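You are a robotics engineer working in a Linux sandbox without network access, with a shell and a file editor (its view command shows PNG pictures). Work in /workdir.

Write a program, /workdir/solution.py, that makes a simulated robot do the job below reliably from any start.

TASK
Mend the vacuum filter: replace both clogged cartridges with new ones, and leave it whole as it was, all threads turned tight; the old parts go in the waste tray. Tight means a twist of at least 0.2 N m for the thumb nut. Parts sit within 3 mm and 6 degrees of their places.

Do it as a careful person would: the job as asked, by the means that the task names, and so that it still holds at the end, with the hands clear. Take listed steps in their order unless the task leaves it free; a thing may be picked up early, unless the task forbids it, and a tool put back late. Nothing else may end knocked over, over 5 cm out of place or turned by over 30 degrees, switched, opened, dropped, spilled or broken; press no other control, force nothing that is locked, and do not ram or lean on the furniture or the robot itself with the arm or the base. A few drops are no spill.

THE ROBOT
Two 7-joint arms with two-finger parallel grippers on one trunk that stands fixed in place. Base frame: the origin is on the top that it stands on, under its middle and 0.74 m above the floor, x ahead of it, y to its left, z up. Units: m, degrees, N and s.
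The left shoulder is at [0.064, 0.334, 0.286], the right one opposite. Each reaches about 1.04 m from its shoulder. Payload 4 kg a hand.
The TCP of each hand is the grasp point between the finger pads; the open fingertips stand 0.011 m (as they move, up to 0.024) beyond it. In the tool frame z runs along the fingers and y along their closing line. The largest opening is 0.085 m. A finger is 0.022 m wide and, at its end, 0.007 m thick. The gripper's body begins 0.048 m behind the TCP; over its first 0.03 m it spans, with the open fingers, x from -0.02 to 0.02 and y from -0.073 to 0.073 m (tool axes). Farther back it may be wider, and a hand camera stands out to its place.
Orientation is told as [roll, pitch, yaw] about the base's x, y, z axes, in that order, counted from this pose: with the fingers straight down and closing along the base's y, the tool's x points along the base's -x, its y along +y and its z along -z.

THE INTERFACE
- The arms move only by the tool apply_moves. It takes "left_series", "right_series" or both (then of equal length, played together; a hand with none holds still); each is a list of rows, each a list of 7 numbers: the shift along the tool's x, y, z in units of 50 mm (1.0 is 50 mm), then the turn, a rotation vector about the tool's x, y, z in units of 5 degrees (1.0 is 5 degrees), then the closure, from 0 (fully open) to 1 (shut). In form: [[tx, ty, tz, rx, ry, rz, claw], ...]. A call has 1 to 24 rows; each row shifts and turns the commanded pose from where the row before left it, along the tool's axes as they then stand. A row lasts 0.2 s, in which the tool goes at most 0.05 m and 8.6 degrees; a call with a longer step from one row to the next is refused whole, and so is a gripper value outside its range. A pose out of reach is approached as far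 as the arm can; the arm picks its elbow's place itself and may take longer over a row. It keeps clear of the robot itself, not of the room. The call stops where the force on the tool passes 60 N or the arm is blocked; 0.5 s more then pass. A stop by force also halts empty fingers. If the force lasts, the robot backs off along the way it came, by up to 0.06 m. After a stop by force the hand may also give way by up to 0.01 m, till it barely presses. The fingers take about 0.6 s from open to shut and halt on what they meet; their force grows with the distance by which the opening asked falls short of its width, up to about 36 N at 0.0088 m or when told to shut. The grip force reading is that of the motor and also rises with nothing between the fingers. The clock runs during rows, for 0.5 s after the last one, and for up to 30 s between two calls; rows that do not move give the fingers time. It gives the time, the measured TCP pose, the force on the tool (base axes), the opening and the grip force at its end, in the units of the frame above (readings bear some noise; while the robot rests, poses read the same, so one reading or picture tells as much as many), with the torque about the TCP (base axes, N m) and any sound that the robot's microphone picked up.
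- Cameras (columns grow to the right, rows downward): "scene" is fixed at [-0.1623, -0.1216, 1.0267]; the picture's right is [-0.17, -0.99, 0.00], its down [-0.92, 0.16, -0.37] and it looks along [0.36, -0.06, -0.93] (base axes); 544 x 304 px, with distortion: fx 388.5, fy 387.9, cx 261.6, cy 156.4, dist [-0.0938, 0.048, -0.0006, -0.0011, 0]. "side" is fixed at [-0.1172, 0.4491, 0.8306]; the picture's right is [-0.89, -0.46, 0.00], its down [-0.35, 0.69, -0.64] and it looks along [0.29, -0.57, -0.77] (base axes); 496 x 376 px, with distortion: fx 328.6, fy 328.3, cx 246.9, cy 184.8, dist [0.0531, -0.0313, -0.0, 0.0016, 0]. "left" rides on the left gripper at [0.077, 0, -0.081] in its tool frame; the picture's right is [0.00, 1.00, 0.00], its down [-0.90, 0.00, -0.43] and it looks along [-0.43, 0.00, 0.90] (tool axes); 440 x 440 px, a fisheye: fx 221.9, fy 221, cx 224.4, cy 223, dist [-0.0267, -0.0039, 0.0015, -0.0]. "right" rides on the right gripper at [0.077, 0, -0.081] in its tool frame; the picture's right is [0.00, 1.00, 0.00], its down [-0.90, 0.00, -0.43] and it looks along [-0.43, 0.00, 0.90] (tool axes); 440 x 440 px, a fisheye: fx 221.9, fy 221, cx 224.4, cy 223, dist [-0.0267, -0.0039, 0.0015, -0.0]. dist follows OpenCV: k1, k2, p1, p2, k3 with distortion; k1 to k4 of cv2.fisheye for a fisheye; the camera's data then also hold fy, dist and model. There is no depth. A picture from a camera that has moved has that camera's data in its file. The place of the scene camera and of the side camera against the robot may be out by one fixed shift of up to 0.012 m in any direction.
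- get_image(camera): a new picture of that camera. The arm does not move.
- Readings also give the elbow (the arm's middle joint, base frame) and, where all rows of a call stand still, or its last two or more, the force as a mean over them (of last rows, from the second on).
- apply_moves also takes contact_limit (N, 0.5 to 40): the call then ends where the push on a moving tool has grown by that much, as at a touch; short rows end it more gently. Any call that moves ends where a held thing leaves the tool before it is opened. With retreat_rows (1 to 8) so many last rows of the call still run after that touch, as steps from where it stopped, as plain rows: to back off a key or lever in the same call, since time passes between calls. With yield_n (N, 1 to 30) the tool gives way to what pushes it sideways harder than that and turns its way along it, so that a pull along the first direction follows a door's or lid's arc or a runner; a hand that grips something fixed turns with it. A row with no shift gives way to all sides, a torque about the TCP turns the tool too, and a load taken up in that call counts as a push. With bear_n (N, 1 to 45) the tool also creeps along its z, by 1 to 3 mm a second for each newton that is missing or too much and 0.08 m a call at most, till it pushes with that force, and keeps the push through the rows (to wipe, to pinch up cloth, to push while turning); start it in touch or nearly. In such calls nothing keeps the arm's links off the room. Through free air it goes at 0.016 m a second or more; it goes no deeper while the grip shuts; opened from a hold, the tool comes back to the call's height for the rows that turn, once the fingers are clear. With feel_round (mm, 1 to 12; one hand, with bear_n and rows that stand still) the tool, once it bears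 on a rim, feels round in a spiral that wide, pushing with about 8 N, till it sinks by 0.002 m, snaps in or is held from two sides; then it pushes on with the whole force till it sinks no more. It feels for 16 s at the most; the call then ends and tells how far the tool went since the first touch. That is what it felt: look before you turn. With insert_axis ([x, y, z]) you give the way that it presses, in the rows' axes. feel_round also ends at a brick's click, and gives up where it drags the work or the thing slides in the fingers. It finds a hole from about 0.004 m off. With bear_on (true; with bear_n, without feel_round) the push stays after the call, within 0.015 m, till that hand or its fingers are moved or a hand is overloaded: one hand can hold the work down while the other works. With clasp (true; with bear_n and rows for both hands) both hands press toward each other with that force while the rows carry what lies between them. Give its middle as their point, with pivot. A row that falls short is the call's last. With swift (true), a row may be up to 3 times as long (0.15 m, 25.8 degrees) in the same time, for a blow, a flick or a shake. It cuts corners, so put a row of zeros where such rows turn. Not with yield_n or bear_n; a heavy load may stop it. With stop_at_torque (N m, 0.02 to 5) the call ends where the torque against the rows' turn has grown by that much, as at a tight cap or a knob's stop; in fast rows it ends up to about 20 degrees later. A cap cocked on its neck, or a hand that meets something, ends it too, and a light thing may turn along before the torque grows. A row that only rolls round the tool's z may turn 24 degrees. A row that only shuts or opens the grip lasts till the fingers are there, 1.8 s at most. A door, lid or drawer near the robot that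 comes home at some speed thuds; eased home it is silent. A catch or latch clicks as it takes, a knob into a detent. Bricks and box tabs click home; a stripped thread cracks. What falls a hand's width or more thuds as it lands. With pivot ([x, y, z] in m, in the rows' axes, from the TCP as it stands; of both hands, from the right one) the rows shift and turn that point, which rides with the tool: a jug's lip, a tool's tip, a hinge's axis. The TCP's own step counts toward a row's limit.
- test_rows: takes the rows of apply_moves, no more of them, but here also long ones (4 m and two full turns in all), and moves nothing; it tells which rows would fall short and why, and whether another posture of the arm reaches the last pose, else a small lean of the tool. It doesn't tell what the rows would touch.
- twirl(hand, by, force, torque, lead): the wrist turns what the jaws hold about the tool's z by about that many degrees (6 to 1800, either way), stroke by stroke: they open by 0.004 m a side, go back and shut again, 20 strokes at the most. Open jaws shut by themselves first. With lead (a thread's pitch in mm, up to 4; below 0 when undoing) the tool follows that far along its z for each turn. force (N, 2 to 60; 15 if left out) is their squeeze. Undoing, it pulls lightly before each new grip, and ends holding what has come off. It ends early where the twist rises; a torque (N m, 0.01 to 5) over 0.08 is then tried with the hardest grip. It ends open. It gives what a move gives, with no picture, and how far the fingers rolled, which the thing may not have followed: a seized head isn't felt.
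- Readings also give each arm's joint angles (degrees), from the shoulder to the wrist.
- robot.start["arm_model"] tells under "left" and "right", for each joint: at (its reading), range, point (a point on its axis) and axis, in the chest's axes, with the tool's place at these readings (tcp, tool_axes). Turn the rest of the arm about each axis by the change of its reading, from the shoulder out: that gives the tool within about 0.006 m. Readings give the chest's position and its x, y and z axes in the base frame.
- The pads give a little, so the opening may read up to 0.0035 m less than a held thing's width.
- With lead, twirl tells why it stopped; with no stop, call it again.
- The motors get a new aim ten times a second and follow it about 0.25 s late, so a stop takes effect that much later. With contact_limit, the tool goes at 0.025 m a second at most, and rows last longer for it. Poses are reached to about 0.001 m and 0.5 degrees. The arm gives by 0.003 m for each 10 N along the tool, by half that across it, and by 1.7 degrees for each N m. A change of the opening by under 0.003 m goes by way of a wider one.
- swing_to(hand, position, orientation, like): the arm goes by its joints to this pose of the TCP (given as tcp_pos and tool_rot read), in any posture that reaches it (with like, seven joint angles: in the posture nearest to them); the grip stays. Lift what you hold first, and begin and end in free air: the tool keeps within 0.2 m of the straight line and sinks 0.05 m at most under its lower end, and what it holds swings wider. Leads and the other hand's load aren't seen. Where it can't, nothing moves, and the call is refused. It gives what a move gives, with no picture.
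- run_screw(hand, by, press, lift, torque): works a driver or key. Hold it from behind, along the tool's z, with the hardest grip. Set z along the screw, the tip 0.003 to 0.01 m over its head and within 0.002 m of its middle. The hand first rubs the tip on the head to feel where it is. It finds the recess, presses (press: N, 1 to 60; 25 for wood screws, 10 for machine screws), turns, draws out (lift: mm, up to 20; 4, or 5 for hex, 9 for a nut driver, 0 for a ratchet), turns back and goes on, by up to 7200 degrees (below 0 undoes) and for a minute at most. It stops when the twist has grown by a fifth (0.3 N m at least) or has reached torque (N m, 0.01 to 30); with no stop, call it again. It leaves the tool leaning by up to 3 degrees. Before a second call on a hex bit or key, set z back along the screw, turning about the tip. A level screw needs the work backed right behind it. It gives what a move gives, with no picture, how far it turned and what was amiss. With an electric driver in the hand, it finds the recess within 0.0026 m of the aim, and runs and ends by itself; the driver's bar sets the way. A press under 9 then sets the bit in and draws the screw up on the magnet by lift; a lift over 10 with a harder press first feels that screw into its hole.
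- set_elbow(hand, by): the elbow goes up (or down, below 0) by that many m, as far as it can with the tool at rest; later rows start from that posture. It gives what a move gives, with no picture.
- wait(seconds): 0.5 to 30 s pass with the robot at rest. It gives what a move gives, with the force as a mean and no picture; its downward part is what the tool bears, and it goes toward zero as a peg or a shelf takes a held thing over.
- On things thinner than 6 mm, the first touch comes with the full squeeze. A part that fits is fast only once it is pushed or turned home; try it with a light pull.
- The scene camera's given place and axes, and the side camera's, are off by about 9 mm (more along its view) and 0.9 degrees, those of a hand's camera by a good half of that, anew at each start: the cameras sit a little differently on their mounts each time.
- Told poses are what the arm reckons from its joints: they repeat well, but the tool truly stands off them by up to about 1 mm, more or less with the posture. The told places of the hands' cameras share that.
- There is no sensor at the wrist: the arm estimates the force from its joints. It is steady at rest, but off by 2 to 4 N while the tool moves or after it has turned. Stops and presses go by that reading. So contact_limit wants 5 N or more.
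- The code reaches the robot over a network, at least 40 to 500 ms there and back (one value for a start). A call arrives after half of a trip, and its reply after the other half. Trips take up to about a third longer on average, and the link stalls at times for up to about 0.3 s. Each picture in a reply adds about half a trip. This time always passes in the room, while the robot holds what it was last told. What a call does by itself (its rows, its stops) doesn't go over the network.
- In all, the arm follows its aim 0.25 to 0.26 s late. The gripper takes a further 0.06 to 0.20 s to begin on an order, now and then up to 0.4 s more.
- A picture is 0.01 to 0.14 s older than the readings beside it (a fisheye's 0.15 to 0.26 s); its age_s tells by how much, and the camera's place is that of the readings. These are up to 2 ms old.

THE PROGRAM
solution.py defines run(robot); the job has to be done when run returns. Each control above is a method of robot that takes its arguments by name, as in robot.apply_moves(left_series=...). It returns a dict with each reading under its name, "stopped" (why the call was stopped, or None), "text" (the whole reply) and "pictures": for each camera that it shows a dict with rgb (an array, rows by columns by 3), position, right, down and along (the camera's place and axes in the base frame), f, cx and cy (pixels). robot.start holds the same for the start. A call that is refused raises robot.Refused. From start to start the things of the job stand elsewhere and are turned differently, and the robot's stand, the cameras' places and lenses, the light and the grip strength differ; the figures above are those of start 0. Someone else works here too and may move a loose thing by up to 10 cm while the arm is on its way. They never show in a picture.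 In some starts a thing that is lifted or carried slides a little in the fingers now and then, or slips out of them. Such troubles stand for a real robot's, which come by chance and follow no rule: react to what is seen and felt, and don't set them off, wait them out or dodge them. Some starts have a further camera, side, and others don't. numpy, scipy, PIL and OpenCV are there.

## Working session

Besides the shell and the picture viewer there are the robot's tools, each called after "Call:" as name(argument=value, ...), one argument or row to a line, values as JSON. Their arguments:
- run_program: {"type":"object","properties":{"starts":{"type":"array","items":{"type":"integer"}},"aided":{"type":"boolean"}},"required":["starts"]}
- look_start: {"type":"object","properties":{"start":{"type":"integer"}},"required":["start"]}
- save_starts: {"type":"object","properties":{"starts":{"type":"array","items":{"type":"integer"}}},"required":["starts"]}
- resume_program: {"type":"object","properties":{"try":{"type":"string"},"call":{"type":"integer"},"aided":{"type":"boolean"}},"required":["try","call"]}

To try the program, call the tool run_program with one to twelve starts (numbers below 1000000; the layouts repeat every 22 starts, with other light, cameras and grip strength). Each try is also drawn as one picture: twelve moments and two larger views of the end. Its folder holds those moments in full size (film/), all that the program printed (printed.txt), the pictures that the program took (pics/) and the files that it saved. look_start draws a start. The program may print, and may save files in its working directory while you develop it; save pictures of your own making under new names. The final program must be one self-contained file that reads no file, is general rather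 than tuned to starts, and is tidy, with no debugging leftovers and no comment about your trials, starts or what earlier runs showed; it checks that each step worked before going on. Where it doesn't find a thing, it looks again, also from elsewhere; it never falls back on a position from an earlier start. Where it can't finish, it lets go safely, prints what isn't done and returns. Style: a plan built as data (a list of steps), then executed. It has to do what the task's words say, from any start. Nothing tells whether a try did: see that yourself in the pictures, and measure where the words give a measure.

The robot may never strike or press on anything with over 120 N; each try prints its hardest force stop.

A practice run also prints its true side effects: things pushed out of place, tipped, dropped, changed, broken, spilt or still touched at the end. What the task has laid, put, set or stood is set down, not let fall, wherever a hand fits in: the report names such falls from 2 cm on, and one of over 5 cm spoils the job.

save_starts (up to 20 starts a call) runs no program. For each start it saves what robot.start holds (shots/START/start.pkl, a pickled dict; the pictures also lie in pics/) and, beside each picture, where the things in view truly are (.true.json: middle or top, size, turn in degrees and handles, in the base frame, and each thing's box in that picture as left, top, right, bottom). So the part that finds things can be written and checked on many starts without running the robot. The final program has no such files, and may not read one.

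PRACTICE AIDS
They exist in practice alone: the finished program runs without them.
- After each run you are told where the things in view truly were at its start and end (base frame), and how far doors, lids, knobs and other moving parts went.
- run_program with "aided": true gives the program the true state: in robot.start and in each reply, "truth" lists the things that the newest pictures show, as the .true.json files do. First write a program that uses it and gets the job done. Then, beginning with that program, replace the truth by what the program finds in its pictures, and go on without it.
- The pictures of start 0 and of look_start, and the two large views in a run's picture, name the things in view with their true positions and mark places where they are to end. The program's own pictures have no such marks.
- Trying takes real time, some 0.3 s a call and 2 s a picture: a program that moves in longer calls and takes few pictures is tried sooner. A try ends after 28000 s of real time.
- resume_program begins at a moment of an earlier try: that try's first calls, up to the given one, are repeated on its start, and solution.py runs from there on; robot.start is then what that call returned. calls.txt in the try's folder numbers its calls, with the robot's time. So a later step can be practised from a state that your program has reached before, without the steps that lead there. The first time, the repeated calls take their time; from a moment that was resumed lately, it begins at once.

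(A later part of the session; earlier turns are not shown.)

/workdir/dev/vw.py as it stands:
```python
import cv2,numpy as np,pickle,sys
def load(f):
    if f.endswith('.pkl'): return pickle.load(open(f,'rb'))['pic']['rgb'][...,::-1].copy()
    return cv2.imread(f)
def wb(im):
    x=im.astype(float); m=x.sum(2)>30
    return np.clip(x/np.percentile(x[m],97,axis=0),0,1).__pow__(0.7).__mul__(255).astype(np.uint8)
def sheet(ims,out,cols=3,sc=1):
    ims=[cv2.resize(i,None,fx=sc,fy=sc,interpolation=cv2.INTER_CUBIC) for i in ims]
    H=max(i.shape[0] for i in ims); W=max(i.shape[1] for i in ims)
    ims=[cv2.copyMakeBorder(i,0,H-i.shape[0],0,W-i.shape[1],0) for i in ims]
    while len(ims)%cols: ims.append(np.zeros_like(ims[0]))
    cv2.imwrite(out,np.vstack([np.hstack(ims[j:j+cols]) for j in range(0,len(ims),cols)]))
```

```bash
cd /workdir; cat src/p6_job.py src/p7_plan.py
```

```text
# ---------------------------------------------------------------- the job

HEADINGS = np.arange(0.0, 360.0, 15.0)
LEANS = (0, -15, 15, -30, 30, -45, 45, 60)
TRAVEL_HEIGHT, LOOKOUT_HEIGHT = 0.2, 0.34
HUBS = np.array([[0.22, 0.12, 0.26], [0.2, 0.0, 0.24], [0.2, -0.12, 0.24], [0.24, 0.2, 0.34], [0.22, 0.0, 0.36]])
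LOOKOUTS = 5
FINGER_ROOM = 0.022
RUN_ON = 1620
TIGHT, FIRM = 0.2, 0.38
LAST_STROKE = 96


class Job:
    """The actions of the plan. One arm works at a time; the other waits beside the bench."""

    def __init__(self, robot):
        readings = dict(robot.start)
        self.arms = [Arm(robot, side, readings) for side in ("right", "left")]
        self.bench = Bench(POST[:3] + [arm.linkage.column() for arm in self.arms])
        self.survey = []

    # -- getting about

    def strain(self, arm, p, R, balls, but=None):
        """How cramped tool poses are for an arm, while the other one waits."""
        other = self.arms[arm is self.arms[0]]
        waiting = other.linkage.solids(other.read("joint angles") if arm is self.arm else other.linkage.waiting_angles)
        return arm.linkage.strain(p, R, balls, self.bench.room() + self.bench.solids(but), POST + waiting)

    def rise(self, height=TRAVEL_HEIGHT):
        if self.arm.pose.p[2] < height - 0.005:
            self.arm.line(self.arm.pose.at_height(height), 0.015 if self.arm.load else 0.03)

    def way(self, start, goal, roll):
        """Rows for the freest of several direct ways, or None if all are blocked."""
        arm = self.arm
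        balls = hand_balls(WIDE_OPEN * (1 - arm.claw))
        if arm.load:
            balls = np.vstack([hand_balls(arm.load.width), arm.load.balls(arm.load.local)])
        detours = itertools.product((0.26, 0.21, 0.31, 0.38), (0, 0.05, 0.12), (1, 0.4, 2.5))
        p, R = map(np.array, zip(*(arm.linkage.way(start, goal, roll, *detour) for detour in detours)))
        strain = self.strain(arm, p, R, balls)
        best = np.argmin(strain.mean(1) + strain.max(1) + 3 * length(np.diff(p, axis=1)).sum(1))
        if strain[best].max() < max(BLOCKED, 1.1 * strain[best, 0]):
            return rows_along(p[best], R[best], arm.claw, 0.03 if arm.load else 0.048)
        return None

    def route(self, goal):
        """Rows that lead to goal: directly, or else by way of a hub over the open bench."""
        arm, linkage, roll = self.arm, self.arm.linkage, self.arm.read("joint angles")[6]
        rows = self.way(arm.pose, goal, roll)
        if rows:
            return rows
        for twist, hub in itertools.product((0, 90, -90), HUBS * [1, np.sign(linkage.foot[1]), 1]):
            hub = Pose(hub, tool_axes(bearing(hub - linkage.foot) + twist))
            there = self.way(arm.pose, hub, roll)
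            onward = there and self.way(hub, goal, twist * linkage.roll_sign)
            if onward:
                return there + onward
        raise Mishap(f"the {arm.side} hand has no free way")

    def travel(self, goal):
        """Lift the hand clear and bring it to goal."""
        arm = self.arm
        self.rise()
        arm.play(self.route(goal))
        arm.raise_elbow()
        if length(arm.pose.p - goal.p) > 0.003:
            arm.line(goal)
        if length(arm.pose.p - goal.p) > 0.006 or angle_between(arm.pose.R.T, goal.R.T).max() > 3:
            raise Mishap(f"the {arm.side} hand fell short of its goal")

    def use(self, arm):
        """Give the work to an arm, once the other has gone to wait beside the bench."""
        if arm is not self.arm:
            self.travel(self.arm.linkage.waiting_pose)
            self.arm = arm

    def draw_in(self):
        for arm in self.arms:
            self.arm, foot = arm, arm.linkage.foot
            self.rise(0.38)
            arm.line(Pose(foot + 0.24 * unit((arm.pose.p - foot) * [1, 1, 0]) + 0.38 * Z, arm.pose.R))
        self.use(self.arms[0])

    # -- looking

    def look(self):
        """Take a picture; check the grip in it, and that nothing has been moved."""
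        view, load = self.arm.snap(), self.arm.load
        if load:
            if not load.slid:
                self.bench.check_grip(view, load)
            view = view.without([solid.points() for solid in load.solids()])
        moved = self.bench.notice(view) if view.calibrated else []
        if moved:
            raise Mishap(f"{' and '.join(moved)} has been moved")
        return view

    def look_over(self, cells, doubt, used):
        """Look from the unused lookout that shows most of the doubtful cells of the bench."""
        radius, around, twist = corners((0.26, 0.33, 0.4, 0.48), range(-120, 121, 15), range(-150, 151, 30)).T
        R, choices = tool_axes(around + twist), []
        for arm in [self.arm] if self.arm.load else self.arms:
            p = arm.linkage.foot + radius[:, None] * tool_axes(around)[..., 0] + LOOKOUT_HEIGHT * Z
            gain = in_sight(p, R, cells, [other.linkage.foot for other in self.arms]) @ doubt
            gain *= (1.0 if arm is self.arm else 0.6) / (1 + self.strain(arm, p, R, hand_balls(WIDE_OPEN))) ** 2
            for view in used:
                gain[(length(p - view.tool.p) < 0.06) & (angle_between(R[..., 0], view.tool.R[:, 0]) < 40)] = 0
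            choices.append((gain.max(), arm, Pose(p[gain.argmax()], R[gain.argmax()])))
        _, arm, lookout = max(choices, key=lambda choice: choice[0])
        self.use(arm)
        self.travel(lookout)
        if arm.claw and not arm.load:
            arm.open_to(WIDE_OPEN)
        return self.look()

    def find(self, name):
        """Search for a thing, from one lookout after another."""
        bench, thing = self.bench, self.bench.things[name]
        cells, new = grid(*AREA, 0.04), thing.local is None
        near, spread = (0.2 * X, 0.5) if new else (thing.middle * [1, 1, 0], 0.1)
        doubt = np.exp(-length(cells - near) / spread) * (gap(bench.solids() + bench.stand + bench.room()[1:2], cells[:, None], 0) > 0.01)
        views = self.survey if new else []
        for n in range(len(views) + LOOKOUTS):
            if n == len(views):
                views.append(self.look_over(cells, doubt, views))
            if bench.detect(views[n], thing):
                if new and thing is bench.leaflet:
                    bench.wall = thing.solids()[0].points()[:, 0].max()
                return
            view = bench.bare(views[n], thing)
            doubt[view.shows(view.project(cells)) & (length(cells - view.eye) < SIGHT)] *= 0.2
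        raise Mishap(f"{name} is nowhere to be seen")

    def find_lost(self):
        for thing in self.bench.things.values():
            if thing.lost and thing.local:
                self.find(thing.name)

    def calibrate(self, side):
        """Learn how a hand's camera sits, from three views round the filter."""
        arm, manifold, views = self.arms[side == "left"], self.bench.manifold, []
        self.use(arm)
        centre, shifts = manifold.pose.p, grid((-0.1, 0.1), (-0.1, 0.1), 0.02)
        for twist, height in ((100, 0.2), (0, 0.26), (-100, 0.2)):
            R = tool_axes(np.full(len(shifts), bearing(centre - arm.linkage.foot) + twist * arm.linkage.roll_sign))
            p = centre - 0.03 * R[..., 0] + height * Z + shifts
            best = np.argmin(self.strain(arm, p, R, hand_balls(WIDE_OPEN)) + 10 * length(shifts))
            self.travel(Pose(p[best], R[best]))
            views.append(arm.snap())
        model = self.bench.model(manifold)
        pose = fit(views, model, manifold.pose, SLIDE_AND_TURN, (16, 12, 8, 5, 3, 2, 2), fit_mount=True).pose
        checks = [fit([view], model, pose, SLIDE_AND_TURN, (3, 2)) for view in views]
        if any(check.match < 0.45 or length(check.pose.p - pose.p) > 0.002 for check in checks):
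            manifold.lost = True
            raise Mishap("the views of the filter do not agree")
        arm.mount = views[0].mount
        manifold.put(pose)
        self.survey = [View(view.picture, view.tool, WIDE_OPEN, arm.mount) if view.picture["side"] == side else view
                       for view in self.survey]

    # -- choosing how to hold and where to set down

    def grasps(self, thing, lean):
        """Tool poses that hold a thing at its middle, with the fingertips above what it rests on."""
        pose = thing.pose
        erect = abs(pose.tilt - 90) > 45
        headings = HEADINGS if thing.round and erect else bearing(pose.R[:, 2 if thing.round else 0]) + np.array([0, 180])
        R = tool_axes(headings, lean)
        tips = abs(R[0, 2]) @ [0.011, 0, tip_reach(thing.width)]
        height = max(thing.middle[2] + (0.017 if erect else 0.004), thing.levels()[0] + tips + 0.004)
        return np.tile([*thing.middle[:2], height], (len(R), 1)), R

    def setting(self, arm, thing, grip, places, like):
        """The cost and the tool pose, turned much like the axes like, to set a thing that is held at
        grip down on one of the places. It is set upright, or on its side if it is held upside down."""
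        bench, mounting = self.bench, places.bearer is self.bench.manifold
        lean = np.degrees(np.arctan2(grip.R[0, 2], -grip.R[2, 2]))
        lying = abs(lean) > 90
        if mounting and abs(lean) > 5:
            return np.inf, None
        lean -= 90 * np.sign(lean) * lying
        headings = heading_and_lean(like)[0] + HEADINGS
        if mounting and not thing.round:
            headings = np.array([bench.manifold.pose.yaw - bearing(tool_axes(0, lean) @ grip.R[:, 0])])
        spot, heading = np.indices((len(places.spots), len(headings))).reshape(2, -1)
        R = tool_axes(headings, lean)[heading]
        p = places.spots[spot] + lying * thing.width / 2 * Z - R @ grip(lying * thing.height / 2 * Z)
        cost = places.cost[spot] + angle_between(R[..., 1], like[:, 1]) / 300 + BLOCKED * (arm.linkage.posture(p, R)[2] < 2)
        if not mounting:
            balls = thing.balls(grip)
            centres = carried(p, R, balls)
            room = gap(bench.solids(thing) + bench.stand, centres, balls[:, 3])
            cost += 2 * np.maximum(1 - room / 0.05, 0) ** 2 + BLOCKED * (room < 0.008)
            if not places.bearer:
                cost += BLOCKED * (bench.top().distance(centres).max(-1) > 0)
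        few = np.argsort(cost)[:1200]
        p, R, balls = p[few], R[few], hand_balls(thing.width + FINGER_ROOM)
        cost = cost[few] + self.column_strain(arm, p, R, balls, thing)
        return cost.min(), Pose(p[cost.argmin()], R[cost.argmin()])

    def stopovers(self, thing, places):
        """Spots on the bench from which the best suited hand can bring a thing on to the places."""
        free = self.bench.places(thing, None)
        if not places.bearer:
            return free
        hold, options = max(thing.height / 2 + 0.017, 0.028) * Z, []
        for arm, lean, heading in itertools.product(self.arms, LEANS if thing.round else [0], [0] if thing.round else [0, 180]):
            grip = Pose(hold, tool_axes(heading, lean)).inverse()
            options.append((self.setting(arm, thing, grip, places, arm.pose.R)[0] + abs(lean) / 20, arm, lean))
        _, arm, lean = min(options, key=lambda option: option[0])
        p, balls = free.spots + hold, hand_balls(thing.width + FINGER_ROOM)
        strains = [self.column_strain(arm, p, tool_axes(np.full(len(p), heading), lean), balls, thing) for heading in HEADINGS[::3]]
        return free._replace(cost=free.cost + np.min(strains, 0))

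    def column_strain(self, arm, p, R, balls, but=None):
        """The worst strain on the way straight down to each pose."""
        return np.max([self.strain(arm, p + share * (TRAVEL_HEIGHT - p[:, 2:]) * Z, R, balls, but) for share in (0, 0.4, 1)], 0)

    def choose(self, thing, places):
        """The arm and the grasp that bring a thing to one of the places most easily, or None."""
        options, choice, least = [], None, BLOCKED
        for arm, lean in itertools.product(self.arms, LEANS if thing.round and not self.screwed(thing) else [0]):
            p, R = self.grasps(thing, lean)
            cost = self.column_strain(arm, p, R, hand_balls(thing.width + FINGER_ROOM), thing) + abs(lean) / 20
            cost += angle_between(R[..., 1], arm.pose.R[:, 1]) / 600 if arm is self.arm else 0.8
            options += [(cost[n], arm, Pose(p[n], R[n])) for n in np.argsort(cost)[:2 if len(p) == 2 else 1]]
        for cost, arm, grasp in sorted(options, key=lambda option: option[0]):
            grip = grasp.inverse() * thing.pose
            if cost < least and (grip.R[2, 2] < 0 or thing.pose.tilt > 135):
                cost += self.setting(arm, thing, grip, places, grasp.R)[0]
                if cost < least:
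                    choice, least = (arm, grasp), cost
        return choice

    # -- handling

    def screwed(self, thing):
        return thing.kind is NUT and thing.on is self.bench.manifold

    def reach(self, thing, arm, grasp):
        """Bring the open fingers round a thing, taking its place anew from high up and from close by."""
        self.use(arm)
        self.rise()
        arm.open_to(thing.width + FINGER_ROOM)
        self.travel(grasp.at_height(TRAVEL_HEIGHT))
        hover = min(thing.levels()[1] + 0.045, TRAVEL_HEIGHT)
        for stage in range(2):
            before = thing.pose
            self.bench.sight(self.look(), thing.on if thing.on is self.bench.manifold else thing)
            erect = thing.round and abs(before.tilt - 90) > 45
            grasp = grasp.shifted(thing.pose.p - before.p) if erect else thing.pose * before.inverse() * grasp
            arm.settle(grasp.at_height(hover))
        if arm.feel_way(grasp, 0.004):
            raise Mishap(f"the fingers met something on the way down to {thing.name}")
        arm.settle(grasp)
        if length(arm.pose.p - grasp.p) > 0.002:
            raise Mishap(f"the {arm.side} hand fell short of {thing.name}")

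    def take(self, thing, bearer):
        """Pick a thing up so that it can go to a bearer, or else to a handier spot on the bench."""
        places = self.bench.places(thing, bearer)
        choice = self.choose(thing, places) or self.choose(thing, self.stopovers(thing, places))
        if not choice:
            raise Mishap(f"no hand can get at {thing.name}")
        self.reach(thing, *choice)
        thing.settled = False
        if self.screwed(thing):
            self.unscrew(thing)
        self.arm.take_up(thing)
        self.rise()

    def unscrew(self, nut):
        for _ in range(6):
            if "come off" in self.arm.twirl(-1200, force=30)[1]:
                nut.local = nut.local.at_height(STUD_TOP)
                return
        raise Mishap(f"{nut.name} does not come off")

    def set_down(self, thing, bearer, goal):
        """Stand the held thing on the bench or in the tray, and see that it stands."""
        arm = self.arm
        view = self.look()
        if bearer:
            self.bench.sight(view, bearer)
        arm.line(goal.shifted(0.07 * Z))
        touched = arm.feel_way(goal.shifted(0.008 * Z), 0.005) or arm.feel_way(goal.shifted(-0.006 * Z), 0.0015)
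        if not touched or arm.pose.p[2] - goal.p[2] > (0.03 if thing.slid else 0.012):
            raise Mishap(f"{thing.name} did not come to rest at the height of its place")
        arm.let_go().put(Pose(thing.pose.p + (goal.p - arm.pose.p) * Z, thing.pose.R), bearer)
        arm.open_to(thing.width + FINGER_ROOM)
        self.rise(thing.levels()[1] + 0.07)
        thing.fallen = True
        self.bench.sight(arm.snap(), thing)
        thing.fallen, thing.settled = False, thing.pose.tilt < 20

    def mount(self, thing):
        """Put the held part on its place on the manifold, and feel that it is home."""
        arm, manifold, slot = self.arm, self.bench.manifold, thing.slot
        for stage in range(2):
            self.bench.sight(self.look(), manifold)
            if thing.slid:
                raise Mishap(f"{thing.name} slid in the fingers")
            turned = Pose(R=turn(Z, 0 if thing.round else manifold.pose.yaw - thing.pose.yaw) @ arm.pose.R)
            R = tool_axes(turned.yaw)
            home = Pose(manifold.pose([slot.x, 0, slot.home]) - R @ thing.local.p, R)
            arm.settle(home.shifted((slot.entry - slot.home + (0.004 if stage else 0.015)) * Z))
        if thing.kind is NUT:
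            home = home.shifted((STUD_TOP - slot.home) * Z)
        elif not arm.feel_way(home.shifted(0.009 * Z), 0.003) and thing.kind is BOWL:
            arm.settle(home.shifted(0.009 * Z))
        arm.feel_way(home.shifted(-0.005 * Z), 0.001)
        if arm.pose.p[2] - home.p[2] > 0.0025 and thing.kind is not NUT:
            arm.play(arm.still(5), bear_n=8, feel_round=4)
            arm.feel_way(arm.pose.at_height(home.p[2] - 0.005), 0.001)
        if abs(arm.pose.p[2] - home.p[2]) > 0.0025:
            thing.slid = True
            raise Mishap(f"{thing.name} did not go home")
        self.bench.seat(arm.let_go())
        if thing.kind is NUT:
            self.run_on(thing)
        arm.open_to(thing.width + FINGER_ROOM)
        self.rise(thing.levels()[1] + 0.06)
        self.check_seat(arm.snap(), thing)

    def run_on(self, nut):
        """Turn a nut most of the way down its stud."""
        left = RUN_ON
        for _ in range(5):
            left -= self.arm.twirl(left, force=20, torque=0.3)[0]
            if left < 90:
                return
        raise Mishap(f"{nut.name} binds on its thread")

    def check_seat(self, view, thing):
        """See that a part which was felt to be home has stayed there."""
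        thing.settled = True
        self.bench.sight(view, self.bench.manifold)
        found = self.bench.measure(view, thing)
        if found.seen > 0.5 and found.match < 0.15:
            thing.put(thing.pose)
            thing.lost, thing.fallen, thing.settled = True, True, False
            raise Mishap(f"{thing.name} has not stayed on the filter")

    def move(self, name, where):
        """Bring a part to the manifold, the tray or a free spot on the bench, in as many legs as it takes."""
        thing, bearer = self.bench.things[name], self.bench.things.get(where)
        for _ in range(5):
            if thing.on is bearer and thing.settled:
                return
            if self.arm.load is not thing:
                self.take(thing, bearer)
            places = self.bench.places(thing, bearer)
            cost, goal = self.setting(self.arm, thing, thing.local, places, self.arm.pose.R)
            if cost >= BLOCKED or (thing.slid and bearer is self.bench.manifold):
                places = self.stopovers(thing, places)
                cost, goal = self.setting(self.arm, thing, thing.local, places, self.arm.pose.R)
            if cost >= BLOCKED:
                raise Mishap(f"there is no room to set {name} down")
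            self.travel(goal.at_height(TRAVEL_HEIGHT))
            if places.bearer is self.bench.manifold:
                self.mount(thing)
            else:
                self.set_down(thing, places.bearer, goal)
        raise Mishap(f"{name} does not get to the {where}")

    def reach_to_turn(self, nut):
        """Bring the fingers round a nut, with room for the last stroke."""
        p, R = self.grasps(nut, 0)
        choices = []
        for arm in self.arms:
            strain = self.column_strain(arm, p, R, hand_balls(nut.width + FINGER_ROOM), nut)
            cost = np.max([np.roll(strain, n) for n in range(2 + LAST_STROKE // 15)], 0)
            cost += angle_between(R[..., 1], arm.pose.R[:, 1]) / 600 if arm is self.arm else 0.8
            choices.append((cost.min(), arm, Pose(p[0], R[cost.argmin()])))
        self.reach(nut, *min(choices, key=lambda choice: choice[0])[1:])

    def tighten(self, name):
        """Turn a nut down till it bears, then on with the hardest grip till the twist is measured to be
        enough. The hand presses down meanwhile, so that the filter does not turn along."""
        nut = self.bench.things[name]
        self.move(name, "manifold")
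        self.reach_to_turn(nut)
        if not any(self.arm.twirl(900, force=20, torque=0.3)[1] for _ in range(3)):
            nut.settled = False
            raise Mishap(f"{name} has not caught its thread")
        self.reach_to_turn(nut)
        arm, twists = self.arm, []
        idle = arm.twist()
        arm.open_to(0.0)
        arm.line(arm.pose.shifted(-0.003 * Z))
        while len(twists) < LAST_STROKE // 8 and not (len(twists) > 1 and np.mean(twists[-2:]) - idle > FIRM):
            arm.play([[0, 0, 0, 0, 0, 0.8, 1]] * 2)
            twists.append(arm.twist())
        arm.play([[0, 0, -0.06, 0, 0, 0, 1]])
        arm.open_to(nut.width + FINGER_ROOM)
        twist = np.convolve(twists, [0.5, 0.5], "valid").max() - (idle + arm.twist()) / 2
        if twist < 1.25 * TIGHT:
            raise Mishap(f"{name} took only {twist:.2f} N m")
        print(f"{name} is tight: {twist:.2f} N m")

    def inspect(self):
        """From above, with the hand clear: the yoke and the nuts are on their places."""
        bench = self.bench
        self.rise(0.26)
        self.arm.open_to(WIDE_OPEN)
        view = self.look_over(bench.manifold.pose(corners((-0.15, 0, 0.15), (-0.08, 0.08), [0])), np.ones(6), [])
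        bench.sight(view, bench.manifold)
        for thing in bench.others():
            if thing.kind is NUT or thing.kind is YOKE:
                found = bench.measure(view, thing)
                if found.seen > 0.5 and length(found.pose.p - thing.pose.p) > 0.003:
                    raise Mishap(f"{thing.name} is off its place")

    def give_up(self):
        """Set down what is held, and lift the hand clear."""
        for _ in range(3):
            try:
                if self.arm.load:
                    self.move(self.arm.load.name, "bench")
                self.arm.open_to(self.arm.read("opening") + 0.01)
                return self.rise(0.26)
            except Mishap as mishap:
                print(f"letting go: {mishap}")


# ---------------------------------------------------------------- the plan

TRIES = 8

PLAN = [
    ("draw the hands in", Job.draw_in),
    ("find the filter", Job.find, "manifold"),
    ("find the leaflet", Job.find, "leaflet"),
    ("check the right hand's camera", Job.calibrate, "right"),
    ("find a new cartridge", Job.find, "new cartridge 1"),
    ("find the other new cartridge", Job.find, "new cartridge 2"),
    ("find the waste tray", Job.find, "tray"),
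    ("check the left hand's camera", Job.calibrate, "left"),
    ("unscrew the first thumb nut", Job.move, "nut 1", "bench"),
    ("unscrew the second thumb nut", Job.move, "nut 2", "bench"),
    ("lift off the yoke", Job.move, "yoke", "bench"),
    ("lift off the first bowl", Job.move, "bowl 1", "bench"),
    ("lift off the second bowl", Job.move, "bowl 2", "bench"),
    ("put the first clogged cartridge in the tray", Job.move, "old cartridge 1", "tray"),
    ("put the second clogged cartridge in the tray", Job.move, "old cartridge 2", "tray"),
    ("fit the first new cartridge", Job.move, "new cartridge 1", "manifold"),
    ("fit the second new cartridge", Job.move, "new cartridge 2", "manifold"),
    ("put the first bowl back", Job.move, "bowl 1", "manifold"),
    ("put the second bowl back", Job.move, "bowl 2", "manifold"),
    ("put the yoke back", Job.move, "yoke", "manifold"),
    ("screw the first thumb nut on", Job.move, "nut 1", "manifold"),
    ("screw the second thumb nut on", Job.move, "nut 2", "manifold"),
    ("tighten the second thumb nut", Job.tighten, "nut 2"),
    ("tighten the first thumb nut", Job.tighten, "nut 1"),
    ("look the filter over", Job.inspect),
]


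def attempt(job, title, action, *arguments):
    """Do one step, going on from where things stand after each mishap; tell whether it got done."""
    for _ in range(TRIES):
        try:
            job.find_lost()
            action(job, *arguments)
            return True
        except Mishap as mishap:
            print(f"{title}: {mishap}")
    return False


def run(robot):
    job = Job(robot)
    for n, step in enumerate(PLAN):
        if not attempt(job, *step):
            job.give_up()
            print("Not done: " + "; ".join(title for title, *_ in PLAN[n:]))
            return
    print("The filter is mended.")
```

```bash
cd /workdir; cat dev/lib.py; cat dev/dbg.py; cat dev/all.sh; cat dev/e8.py | head -80
```

```text
import sys,pickle,glob,os
sys.path.insert(0,'/workdir/dev'); sys.path.insert(0,'/workdir')
from vw import sheet,load
exec(''.join(open(f).read() for f in sorted(glob.glob('/workdir/src/p*.py'))))
def tool_of(st,h): return Pose(st[h+'_tcp_pos'],Rotation.from_euler('xyz',st[h+'_tool_rot'],degrees=True).as_matrix()@FINGERS_DOWN)
def V(f,mount=None,h='right'):
    d=pickle.load(open(glob.glob('/workdir/runs/'+f+'.pkl')[0],'rb')); st=d['st']; h=d.get('h',h)
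    v=View(d['pic'],tool_of(st,h),st[h+'_opening'],mount); v.st=st; v.d=d; return v
def overlay(v,items=(),sc=2,reach=2,mask=True):
    im=cv2.resize(v.picture['rgb'][...,::-1],None,fx=sc,fy=sc,interpolation=cv2.INTER_CUBIC)
    if mask:
        m=cv2.resize(v.clear,None,fx=sc,fy=sc,interpolation=0).astype(np.uint8)
        cv2.drawContours(im,cv2.findContours(m,cv2.RETR_LIST,1)[0],-1,(255,128,0),1)
    for model,pose in items:
        P,px,n,c,_=v.edges(model,pose,reach)
        for q,f,cc in zip(v.project(pose(P)),px,c):
            ok=cc>0.08 and length(q-f)<1.0
            cv2.circle(im,tuple(np.round(((q+.5)*sc-.5)*8).astype(int).tolist()),8,(0,255,0) if ok else (255,0,0),-1,cv2.LINE_AA,3)
    return im[::-1,::-1]
def ps(p): return '(%.4f %.4f %.4f yaw %.2f tilt %.1f)'%(*p.p,p.yaw,p.tilt)
np.set_printoptions(precision=4,suppress=True,linewidth=170)
def T(v,n): return [t for t in v.st['truth'] if n in t['name'] and 'centre' in t]
def crop(v,p,half,size=260,im=None,sc=1):
    u=v.project(np.array(p,float)); r=max(20,int(half/length(np.array(p)-v.eye)*230))
    im=v.picture['rgb'][...,::-1] if im is None else im
    M=np.array([[size/2/r/sc,0,size/2-(u[0]+.5)*size/2/r],[0,size/2/r/sc,size/2-(u[1]+.5)*size/2/r]])
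    return cv2.warpAffine(np.ascontiguousarray(im),M,(size,size),flags=cv2.INTER_CUBIC)
from fake import *
old=Job.travel
def why(job,arm,p,R,balls):
    other=job.arms[arm is job.arms[0]]; hand=carried(p,R,balls); e,w,sp=arm.linkage.posture(p,R)
    links=np.concatenate([e+np.linspace(0,1,6)[:,None]*(x-e) for x in (w,arm.linkage.shoulder)])
    S={f'room{i}':(x,.003) for i,x in enumerate(job.bench.room())}|{f'post{i}':(x,.015) for i,x in enumerate(POST)}|{f'oth{i}':(x,.015) for i,x in enumerate(other.linkage.solids(other.read('joint angles')))}|{f'{t.name}{i}':(x,.003) for t in job.bench.others() for i,x in enumerate(t.solids())}|{'col':(arm.linkage.column(),.015)}
    o=[f'{k} ball{(x.distance(hand)-balls[:,3]).argmin()} {gap([x],hand,balls[:,3]):.3f}' for k,(x,m) in S.items() if gap([x],hand,balls[:,3])<m]+[f'link-{k} {gap([x],links,.055):.3f}' for k,(x,m) in S.items() if gap([x],links,.07)<0 and k!='col']
    return o+([f'spare {sp:.0f}'] if sp<2 else [])
def tr(self,goal):
    try: old(self,goal)
    except Mishap as m:
        arm=self.arm; balls=hand_balls(arm.read('opening'))
        if arm.load: balls=np.vstack([balls,arm.load.balls(arm.load.local)])
        p,R=arm.linkage.way(arm.pose,goal,arm.read('joint angles')[6],.26,0,1); print(m,arm.pose.p,np.round(heading_and_lean(arm.pose.R)),goal.p,np.round(heading_and_lean(goal.R)))
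        for i in range(0,33,4):
            w=why(self,arm,p[i],R[i],balls)
            if w: print('   ',i,p[i].round(2),w)
        raise SystemExit
Job.travel=tr
oc=Bench.check_grip
def cg(self,view,thing):
    oc(self,view,thing)
    if thing.slid: print('  slid',thing.name,thing.local.p); cv2.imwrite('v/a.png',overlay(self.single_out(view,thing),[(thing.kind.outline,thing.pose)]))
Bench.check_grip=cg
och=Job.choose
def ch(self,thing,bearer):
    r=och(self,thing,bearer)
    if not r: print('  choose',thing.name,thing.pose.p,bearer.bearer and bearer.bearer.name,r and (r[0].side,np.round(heading_and_lean(r[1].R))))
    return r
Job.choose=ch
for n in map(int,sys.argv[1:]):
    f=Fake(n); job=Job(f); lib.TRIES=1; print('==',n)
    try:
        for st in PLAN:
            if not attempt(job,*st): break
    except SystemExit: pass
    else:
        if st is PLAN[-1]: continue
    print(st[0],[(t.name,t.pose.p.round(3).tolist()[:2]) for t in job.bench.others() if not t.on]); cv2.imwrite(f'v/top{n}.png',topdown(f)); cv2.imwrite(f'v/last{n}.png',f.last['rgb'][...,::-1])
cd /workdir/dev
timeout 1500 python3 fake.py 0 1 2 3 4 5 6 7 8 9 10 "$@" > /tmp/f1.txt 2>&1 &
timeout 1500 python3 fake.py 20 21 11 12 13 14 15 16 17 18 19 "$@" > /tmp/f2.txt 2>&1; wait; grep -v tight /tmp/f1.txt | uniq -c | cut -c6-; grep -v tight /tmp/f2.txt | uniq -c | cut -c6-
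import pickle,time
class D:
    def __init__(s,robot):
        s.r=robot; s.l=dict(robot.start); s.claw={'left':0.,'right':0.}
        s.k={h:Linkage(robot.start['arm_model'][h],np.array(robot.start['chest position'])) for h in ('left','right')}
        s.f=open('log.txt','w')
    def log(s,*a): print('%.1f'%s.l['t'],*a,file=s.f,flush=True)
    def up(s,r):
        s.l.update(r); e=[l for l in r['text'].split('\n') if not l.startswith(('left_','right_','chest','t:','taken')) and 'allow' not in l]
        if e: s.log('   !',e)
        return r
    def tool(s,h): return Pose(s.l[h+'_tcp_pos'],Rotation.from_euler('xyz',s.l[h+'_tool_rot'],degrees=True).as_matrix()@FINGERS_DOWN)
    def rows(s,h,rows,**k):
        for i in range(0,len(rows),24):
            r=s.up(s.r.apply_moves(**{h+'_series':rows[i:i+24]},**k))
            if r['stopped']: break
        return r
    def go(s,h,goal):
        s.rows(h,rows_along(*s.k[h].way(s.tool(h),goal,roll=s.l[h+'_joint angles'][6]),s.claw[h])+[[0]*6+[s.claw[h]]])
        t=s.tool(h); e,w,sp=s.k[h].posture(t.p,t.R)
        s.log(h,'go',goal.p.round(3),'err %.4f'%length(t.p-goal.p),s.l[h+'_joint angles'],'elbow low by %.3f spare %.0f'%(e[2]-s.l[h+'_elbow'][2],sp))
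        d=e[2]-s.l[h+'_elbow'][2]
        if d>0.015:
            s.up(s.r.set_elbow(hand=h,by=float(d))); s.log('  elbow',s.l[h+'_joint angles'],'%.3f'%(e[2]-s.l[h+'_elbow'][2]),'err %.4f'%length(s.tool(h).p-goal.p))
    def line(s,h,goal,stride=0.04,**k):
        t=s.tool(h); return s.rows(h,rows_along(np.array([t.p,goal.p]),np.array([t.R,goal.R]),s.claw[h],stride),**k)
    def shot(s,h,name):
        r=s.up(s.r.get_image(camera=h))
        pickle.dump({'h':h,'pic':r['pictures'][h],'st':{k:v for k,v in s.l.items() if k!='pictures'}},open(name+'.pkl','wb'))
    def polar(s,h,r,th,z,phi=0,lean=0):
        th=th*(1 if h=='left' else -1); return Pose(s.k[h].foot+r*tool_axes(th)[:,0]+z*Z,tool_axes(th+phi,lean))
    def T(s,n): return [t for t in s.l['truth'] if n in t['name'] and 'centre' in t]
def run(robot):
    d=D(robot); F=d.T('manif')[0]; C=np.array(F['centre']); N=[np.array(t['centre']) for t in d.T('new')]
    for h in ('left','right'):
        t=d.tool(h); d.line(h,t.at_height(0.38)); v=unit((t.p-d.k[h].foot)*[1,1,0]); d.line(h,Pose(d.k[h].foot+0.29*v+0.38*Z,t.R))
    for h in ('left','right'):
        d.go(h,d.polar(h,0.27,35,0.33)); d.shot(h,'side_'+h)
        d.go(h,d.polar(h,0.40,100,0.36)); d.shot(h,'park_'+h)
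    h='right' if C[1]>0 else 'left'; o='left' if h=='right' else 'right'
    d.go(h,d.polar(h,0.29,20,0.36))
    d.go(h,Pose([0.22,0,0.34],tool_axes(180))); d.shot(h,'mid')
    th=bearing(C-d.k[h].foot); sg=1 if h=='right' else -1
    for i,(phi,z) in enumerate(((100,0.2),(0,0.26),(-100,0.2))):
        R=tool_axes(th+sg*phi); d.go(h,Pose([*(C-0.03*R[:,0])[:2],z],R)); d.shot(h,f'cal{i}')
    d.go(h,Pose([0.2,0,0.24],tool_axes(th)))
    rng=np.random.default_rng(int(abs(C[1])*1e4)); out=[]; body=POST+d.k[o].solids(d.l[o+'_joint angles']); n=0
    far=[Solid(Pose([0,0,-5]),(1,1,1))]
    p=np.c_[rng.uniform(-.08,.3,6000),rng.uniform(-.45,.45,6000),np.full(6000,.055)]; R=tool_axes(rng.uniform(-180,180,6000),rng.choice([0,0,15,-15,30,-30,45,-45],6000))
    e=d.k[h].ease(p,R,hand_balls(0.085),far,body)
    for i in np.where((e>-0.6)&(e<0.8))[0][:25]:
        g=Pose(p[i],R[i]); a,b=d.k[h].way(d.tool(h),g.at_height(0.21),roll=d.l[h+'_joint angles'][6])
        a=np.vstack([a,np.linspace(a[-1],g.p,5)[1:]]); b=np.concatenate([b,[g.R]*4])
        rows=rows_along(a,b,0,0.08,20); t0=time.time()
        r=robot.test_rows(**{h+'_series':rows[:24]}); out.append((a,b,len(rows),r['text'],time.time()-t0))
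    pickle.dump((h,robot.start['arm_model'],d.l[o+'_joint angles'],out),open('probe.dat','wb'))
```

```bash
cd /workdir; cat dev/fake.py
```

```text
"""A crude kinematic stand-in for the robot, to test the program's logic offline."""
import os,sys,time; os.environ['OMP_NUM_THREADS']='1'; os.environ['OPENBLAS_NUM_THREADS']='1'
from lib import *
import lib
cv2.setNumThreads(1)
os.chdir('/workdir'); from tab import truth
COL={'dark':(60,12,8),'light':(250,190,100),'red':(220,20,45),None:(170,70,20)}
class Fake:
    class Refused(Exception): pass
    def __init__(s,n,seed=0,moves=0,slips=0):
        s.rng=np.random.default_rng(seed*100+n); s.start=pickle.load(open(f'shots/{n}/start.pkl','rb')); T=truth(n)
        s.K={h:Linkage(s.start['arm_model'][h],np.array(s.start['chest position'])) for h in ('left','right')}
        s.tool={h:tool_of(s.start,h) for h in s.K}; s.open={h:.085 for h in s.K}; s.held={h:None for h in s.K}
        s.mount={h:s.rng.normal(0,1,6)*[.003,.003,.005,.25,.25,.2] for h in s.K}
        s.B=Bench(POST[:3]+[k.column() for k in s.K.values()]); B=s.B; i=1; s.t=0; s.pics=0; s.hits=[]; s.moves=moves; s.slips=slips; s.tz=0
        for t in T:
            t.setdefault('centre',t.get('top'))
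            nm={'filter manifold':'manifold','waste tray':'tray','leaflet':'leaflet','new cartridge':f'new cartridge {i}'}.get(t['name'])
            if nm: B.things[nm].put(flat(*t['centre'][:2],t['yaw'])); i+=nm[0]=='n'
        s.thread={'nut 1':2100,'nut 2':2100}; s.last=None
    def rep(s,stopped=None,**k):
        r={'t':s.t,'stopped':stopped,'text':'',**k}
        for h,K in s.K.items():
            t=s.tool[h]; e,w,_=K.posture(t.p,t.R); th=bearing(w-K.foot); o=tool_axes(th)[:,0]
            a=[np.degrees(np.arctan2(v@o,v[2])) for v in (e-K.shoulder,w-e,t.R[:,2])]
            j=[th*np.sign(K.axes[0,2]),a[0],0,a[1]-a[0],0,(a[2]-a[1])%360,wrap(heading_and_lean(t.R)[0]-th)*K.roll_sign]
            r.update({h+'_tcp_pos':t.p.tolist(),h+'_tool_rot':Rotation.from_matrix(t.R@FINGERS_DOWN).as_euler('xyz',degrees=True).tolist(),h+'_opening':s.open[h],h+'_joint angles':j,h+'_elbow':e.tolist(),h+'_ft_torque':[0,0,s.tz],h+'_force':[0,0,0],h+'_grasp_force':0})
        return r
    def wait(s,seconds): s.t+=seconds; return s.rep()
    def set_elbow(s,hand,by): return s.rep()
    def support(s,th):
        B=s.B; q=B.manifold.pose.inverse()*th.pose
        if abs(q.p[0])<.12 and abs(q.p[1])<.05:
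            th.slot=th.slot._replace(x=abs(th.slot.x)*np.sign(q.p[0]))
            err=length(q.p[:2]-[th.slot.x,0])+(0 if th.round else abs(np.radians(q.yaw))*.094)
            return ((th.slot.home if th.kind is not NUT else .116),B.manifold) if err<.0025 else (th.slot.entry,None)
        q=B.tray.pose.inverse()*th.pose
        return (.004,B.tray) if abs(q.p[0])<.07 and abs(q.p[1])<.05 else (0,None)
    def place_near(s,th,P,lo,hi):
        old=th.pose; B=s.B
        for _ in range(200):
            th.put(P.shifted(turn(Z,s.rng.uniform(0,360))@X*s.rng.uniform(lo,hi)))
            pts=np.vstack([np.linspace(x.points(),x.pose.p,6).reshape(-1,3) for x in th.solids()])
            oth=[x for o in B.others(th) if o.on is not th for x in o.solids()]+B.stand
            if min(x.distance(pts).min() for x in oth)>.012 and pts[:,0].min()>-.09 and pts[:,0].max()<B.leaflet.pose.p[0]+.1: return True
        th.put(old); return False
    def disturb(s,h):
        B=s.B
        if s.rng.random()<s.moves:
            c=[t for t in B.others() if not t.on and t is not B.leaflet and all(not v or v[0] is not t for v in s.held.values()) and .1<length(t.middle-s.tool[h].p)<.3]
            if c and s.tool[h].p[2]>.195:
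                th=c[s.rng.integers(len(c))]; p=th.pose.p
                if s.place_near(th,th.pose,.02,.1): print('   [moved',th.name,(th.pose.p-p).round(3),']')
        if s.held[h] and s.rng.random()<s.slips and s.tool[h].p[2]>.16:
            th,g=s.held[h]
            if s.rng.random()<.5: s.held[h]=(th,g.nudged(np.r_[s.rng.normal(0,.002),0,s.rng.uniform(.002,.005),0,s.rng.normal(0,4),0])); print('   [slid',th.name,']')
            else:
                P=flat(*th.middle[:2],s.rng.uniform(0,360)); tip=s.rng.choice([0,90,180]) if th.round and s.tips else 0
                th.put(P*Pose(R=turn(Y,tip))); P=th.pose.shifted(-th.levels()[0]*Z); s.place_near(th,P,0,.14)
                s.held[h]=None; s.open[h]=0; print('   [dropped',th.name,th.middle.round(3),tip,']'); return True
    tips=False
    def apply_moves(s,left_series=None,right_series=None,contact_limit=None,**k):
        h='left' if left_series else 'right'; rows=left_series or right_series; B=s.B; assert 0<len(rows)<=24
        s.t+=.5+.2*len(rows)
        for r in rows:
            r=np.array(r); assert length(r[:3])<=1.0001 and length(r[3:6])*5<=8.6,r
            s.tool[h]=s.tool[h]*Pose(r[:3]*.05,turn(r[3:6],5)); t=s.tool[h]; want=.085*(1-r[6])
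            if s.held[h] and want>s.held[h][0].width:
                th=s.held[h][0]; s.held[h]=None; z,on=s.support(th); fall=th.levels()[0]-z
                if fall>.003: s.hits.append(f'fall {th.name} {fall:.3f}')
                P=th.pose
                if P.tilt<20: P=flat(*P.p[:2],P.yaw,z)
                th.put(P,on)
                if on is B.manifold: B.seat(th)
            if not s.held[h]:
                was=s.open[h]; s.open[h]=want; s.tz=0
                for th in B.others():
                    q=t.inverse()(th.middle)
                    if th.slot and want<th.width<=was+1e-6 and abs(q[0])<.02 and abs(q[1])<was/2 and -.02<q[2]<.028:
                        s.open[h]=th.width
                        if th.on is B.manifold and s.thread.get(th.name,0)>0: s.thread[th.name]+=r[5]*5; s.tz=np.clip((s.thread[th.name]-2100)/120,0,.5); continue
                        g=t.inverse()*th.pose; g.p[1]=0; s.held[h]=(th,g); break
            if s.disturb(h): return s.rep('the held thing left the tool')
            but=None
            if s.held[h]:
                but,g=s.held[h]; but.put(t*g); z,_=s.support(but); d=z-but.levels()[0]
                if d>1e-4 and (r[:3]@t.R[2])<0:
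                    s.tool[h]=t.shifted(d*Z); but.put(s.tool[h]*g)
                    if contact_limit: return s.rep('force changed')
                    if d>.002: s.hits.append(f'ram {but.name} {d:.3f}')
            b=hand_balls(s.open[h])
            for o in B.others(but):
                if gap(o.solids(),t(b[:,:3]),b[:,3])<-.005: s.hits.append(f'hand-{o.name}')
            if s.K[h].posture(t.p,t.R)[2]<-12 and s.t>30: s.hits.append('reach')
        return s.rep()
    def twirl(s,hand,by,lead,force=15,torque=None):
        t=s.tool[hand]; s.t+=60; n=[x for x in s.B.others() if x.kind is NUT and length(t.inverse()(x.middle)[:2])<.004]
        if not n: s.hits.append('twirl air'); s.open[hand]=.04; return s.rep('nothing held',**{'fingers rolled':0})
        n=n[0]; by=np.clip(by,-1030,1030)
        if s.held[hand]: s.held[hand]=None; s.B.seat(n)
        was=s.thread[n.name]; s.thread[n.name]=now=np.clip(was+by,0,max(was,2100)); s.open[hand]=.0408
        n.local=n.local.at_height(.116-now/2100*.006); s.tool[hand]=t.shifted((was-now)/360e3*Z)
        if now==0: s.open[hand]=.027; s.held[hand]=(n,s.tool[hand].inverse()*n.pose)
        return s.rep('it has come off its thread' if now==0 else 'twist rose' if now>=2100 else None,**{'fingers rolled':now-was})
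    def get_image(s,camera):
        h=camera; t=s.tool[h]; p0=s.start['pictures'][h]; d=t*tool_of(s.start,h).inverse(); s.pics+=1; s.t+=.5
        pic=dict(p0); pic.update(position=d(p0['position']),**{k:d.R@p0[k] for k in ('right','down','along')})
        v=View(pic,t,s.open[h],s.mount[h]); im=np.zeros((1320,1320,3),np.uint8); im[:]=(195,90,22); items=[]
        for th in s.B.others():
            for pc in th.kind.outline: P=th.pose(pc.points); items.append((P[:,2].mean()-.02*length(P.mean(0)-v.eye)-(.03 if th is s.B.tray else 0),P,pc.shade))
        items+=[(.1,np.minimum(x.points(),[9,9,v.eye[2]-.01]),'dark' if i<3 else None) for i,x in enumerate(s.B.stand)]+[(9,t(P),'dark') for P in gripper_pieces(s.open[h])]
        for _,P,sh in sorted(items,key=lambda x:x[0]):
            o=[((v.project(along(hull_from(v.eye,P),.001)[0])*3+1)*16).round().astype(np.int32)]
            if sh=='line': cv2.polylines(im,o,True,(120,45,12),5,8,4)
            else: cv2.fillPoly(im,o,COL[sh],8,4)
        pic['rgb']=np.clip(cv2.resize(im,(440,440),interpolation=cv2.INTER_AREA)+s.rng.normal(0,2,(440,440,3)),0,255).astype(np.uint8); s.last=pic
        return {'t':s.t,'pictures':{h:pic},'text':'','stopped':None}
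def topdown(f):
    im=np.full((330,520,3),255,np.uint8); B=f.B
    for th,x in [(None,x) for x in B.stand]+[(th,x) for th in B.others() for x in th.solids()]:
        P=x.points(); c=(0,0,0) if not th else (0,0,255) if th.kind is YOKE else (255,0,0) if th.kind is BOWL else (0,160,0) if th.kind is FRESH else (120,120,120)
        cv2.polylines(im,[cv2.convexHull(np.c_[260-P[:,1]*500,270-P[:,0]*500].round().astype(np.int32))],True,c,1)
    return im
if __name__=='__main__':
    opts=dict(a.split('=') for a in sys.argv[1:] if '=' in a); Fake.tips=int(opts.get('tips',0)); lib.TRIES=int(opts.get('tries',2))
    for n in [int(a) for a in sys.argv[1:] if '=' not in a]:
        f=Fake(n,int(opts.get('seed',0)),float(opts.get('moves',0)),float(opts.get('slips',0))); t0=time.time(); job=Job(f); out=''; ok=True
        for i,step in enumerate(PLAN):
            t1=time.time(); p=f.pics; ok=attempt(job,*step); out+=f"{job.arm.side[0]}{f.pics-p} "
            if 'v' in opts: print(step[0],job.arm.side,f.pics-p,'%.1fs'%(time.time()-t1),np.round(heading_and_lean(job.arm.pose.R)))
            if i==14 or not ok: cv2.imwrite(f'v/top{n}.png',topdown(f))
            if not ok: cv2.imwrite(f'v/last{n}.png',f.last['rgb'][...,::-1]); break
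        good=all((t.on is f.B.tray if t.kind is CLOGGED else t.on is f.B.manifold) for t in f.B.things.values() if t.slot)
        print(n,'OK' if ok and good else 'FAIL',out,'sim %.0f cpu %.0f'%(f.t,time.time()-t0),sorted(set(f.hits)),flush=True)
```

```bash
cd /workdir; python3 - <<'E'
import pickle,glob
d=pickle.load(open('runs/011_start0/cal1.pkl','rb'))
for k,v in d['st'].items():
    if k not in('truth','arm_model'): print(k,':',str(v)[:300])
for t in d['st']['truth']: print(t)
print({k:v for k,v in d['pic'].items() if k!='rgb'})
E
ls runs/; cat tab.py | head -20; cat dev/vw.py
```

```text
stopped : None
text : taken
t : 35.3
left_tcp_pos : [0.1559, -0.0795, 0.2604]
left_tool_rot : [0.0, 0.0, 103.4]
left_force : [-5.6, -1.4, -4.3]
left_ft_torque : [0.55, -0.46, -0.09]
left_opening : 0.0853
left_grasp_force : 0.0
left_joint angles : [75.9, 17.8, -1.0, 94.0, 0.4, 68.2, -0.4]
left_elbow : [0.097, 0.2071, 0.6861]
right_tcp_pos : [-0.0087, -0.7245, 0.3594]
right_tool_rot : [-0.1, -0.4, 79.9]
right_force : [2.1, -1.1, 1.9]
right_ft_torque : [0.09, 0.44, -0.04]
right_opening : 0.0853
right_grasp_force : 0.1
right_joint angles : [-66.1, 14.2, 45.2, 84.0, -10.1, 86.3, 11.0]
right_elbow : [0.097, -0.4312, 0.6931]
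chest position : [-0.0, -0.0, 0.2859]
chest axes : [[1.0, 0.0, 0.0], [0.0, 1.0, 0.0], [0.0, 0.0, 1.0]]
left joints allow a turn about the tool's z of : [240.0, -210.0]
right joints allow a turn about the tool's z of : [230.0, -170.0]
stops so far : 3, the hardest at 70 N
stopped in row 24 (left hand) : the force on the tool passed its limit at 70 N (the readings are from after the stop); the commanded pose is now the measured one
taken : 
stopped in row 3 (left hand) : the force on the tool passed its limit at 60 N (the readings are from after the stop); the commanded pose is now the measured one
left_mean force : [0.38, 0.54, -0.58]
right_mean force : [1.7, -1.03, 1.9]
{'name': 'filter manifold', 'centre': [0.163, -0.109, 0.058], 'size': [0.264, 0.09, 0.116], 'yaw': -101.0, 'tilt': 0, 'foot_top_z': [0.0, 0.116]}
{'name': 'new cartridge', 'centre': [-0.025, -0.242, 0.028], 'size': [0.038, 0.038, 0.056], 'yaw': -100.0, 'tilt': 0, 'foot_top_z': [0.0, 0.056]}
{'name': 'filter bowl', 'centre': [0.171, -0.068, 0.064], 'size': [0.056, 0.056, 0.068], 'yaw': -101.0, 'tilt': 0, 'foot_top_z': [0.03, 0.098]}
{'name': 'new cartridge', 'centre': [0.023, -0.42, 0.028], 'size': [0.038, 0.038, 0.056], 'yaw': -100.0, 'tilt': 0, 'foot_top_z': [0.0, 0.056]}
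{'name': 'filter bowl', 'centre': [0.154, -0.15, 0.064], 'size': [0.056, 0.056, 0.068], 'yaw': -101.0, 'tilt': 0, 'foot_top_z': [0.03, 0.098]}
{'name': 'filter yoke', 'centre': [0.163, -0.109, 0.104], 'size': [0.216, 0.028, 0.012], 'yaw': -101.0, 'tilt': 0, 'foot_top_z': [0.098, 0.11]}
{'name': 'thumb nut', 'centre': [0.181, -0.017, 0.119], 'size': [0.027, 0.027, 0.018], 'yaw': -101.0, 'tilt': 0, 'foot_top_z': [0.11, 0.128]}
{'name': 'thumb nut', 'centre': [0.144, -0.201, 0.119], 'size': [0.027, 0.027, 0.018], 'yaw': -101.0, 'tilt': 0, 'foot_top_z': [0.11, 0.128]}
{'name': 'clogged cartridge', 'centre': [0.171, -0.068, 0.063], 'size': [0.038, 0.038, 0.056], 'yaw': -101.0, 'tilt': 0, 'foot_top_z': [0.035, 0.091]}
{'name': 'clogged cartridge', 'centre': [0.154, -0.15, 0.063], 'size': [0.038, 0.038, 0.056], 'yaw': -101.0, 'tilt': 0, 'foot_top_z': [0.035, 0.091]}
{'name': 'waste tray', 'top': [0.073, 0.167, 0.004], 'size': [0.144, 0.104], 'yaw': -62.0}
{'name': 'leaflet', 'centre': [0.353, -0.171, 0.133], 'size': [0.42, 0.193, 0.265], 'yaw': -92.0, 'tilt': 0, 'foot_top_z': [0.0, 0.265]}
{'name': 'waste tray', 'centre': [0.073, 0.167, 0.015], 'size': [0.16, 0.12, 0.03], 'yaw': -62.0, 'tilt': 0, 'foot_top_z': [0.0, 0.03]}
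{'position': array([ 0.1738, -0.1544,  0.3426]), 'right': array([-9.728e-01, -2.314e-01, -9.000e-04]), 'down': array([-0.2095,  0.8787,  0.4289]), 'along': array([-0.0984,  0.4175, -0.9034]), 'f': 221.9, 'cx': 224.4, 'cy': 223.0, 'fy': 221.0, 'dist': array([-0.0267, -0.0039,  0.0015, -0.    ]), 'model': 'fisheye', 'age_s': 0.174}
003_start1
004_start1
005_start1
006_start0
006_start1
006_start2
006_start3
006_start4
006_start5
006_start6
006_start7
007_start1
008_start1
009_start1
010_start1
011_start0
011_start2
011_start20
011_start4
import json,glob,pickle,sys
def truth(i):
    seen={}
    for f in glob.glob(f'shots/{i}/pics/*.true.json'):
        for t in json.load(open(f))['things']:
            p=t.get('centre',t.get('top'))
            seen[(t['name'],tuple(p))]=t
    return list(seen.values())
if __name__=='__main__':
  names=set()
  for i in range(40):
    T=truth(i); s=pickle.load(open(f'shots/{i}/start.pkl','rb'))
    o=f'{i:2d} '
    for n in ['filter manifold','waste tray','leaflet','new cartridge']:
        for t in T:
            names.add((t['name'],tuple(t.get('size',[]))))
            if t['name']==n:
                p=t.get('centre',t.get('top')); o+=f"{n[0]}({p[0]:.3f},{p[1]:.3f}"+(f",{t['yaw']:.0f}) " if n[0]!='n' else ') ')
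    print(o,'side' in s['pictures'],[round(x,2) for x in s['left_tcp_pos']+s['right_tcp_pos']])
  print(sorted(names))
import cv2,numpy as np,pickle,sys
def load(f):
    if f.endswith('.pkl'): return pickle.load(open(f,'rb'))['pic']['rgb'][...,::-1].copy()
    return cv2.imread(f)
def wb(im):
    x=im.astype(float); m=x.sum(2)>30
    return np.clip(x/np.percentile(x[m],97,axis=0),0,1).__pow__(0.7).__mul__(255).astype(np.uint8)
def sheet(ims,out,cols=3,sc=1):
    ims=[cv2.resize(i,None,fx=sc,fy=sc,interpolation=cv2.INTER_CUBIC) for i in ims]
    H=max(i.shape[0] for i in ims); W=max(i.shape[1] for i in ims)
    ims=[cv2.copyMakeBorder(i,0,H-i.shape[0],0,W-i.shape[1],0) for i in ims]
    while len(ims)%cols: ims.append(np.zeros_like(ims[0]))
    cv2.imwrite(out,np.vstack([np.hstack(ims[j:j+cols]) for j in range(0,len(ims),cols)]))
```

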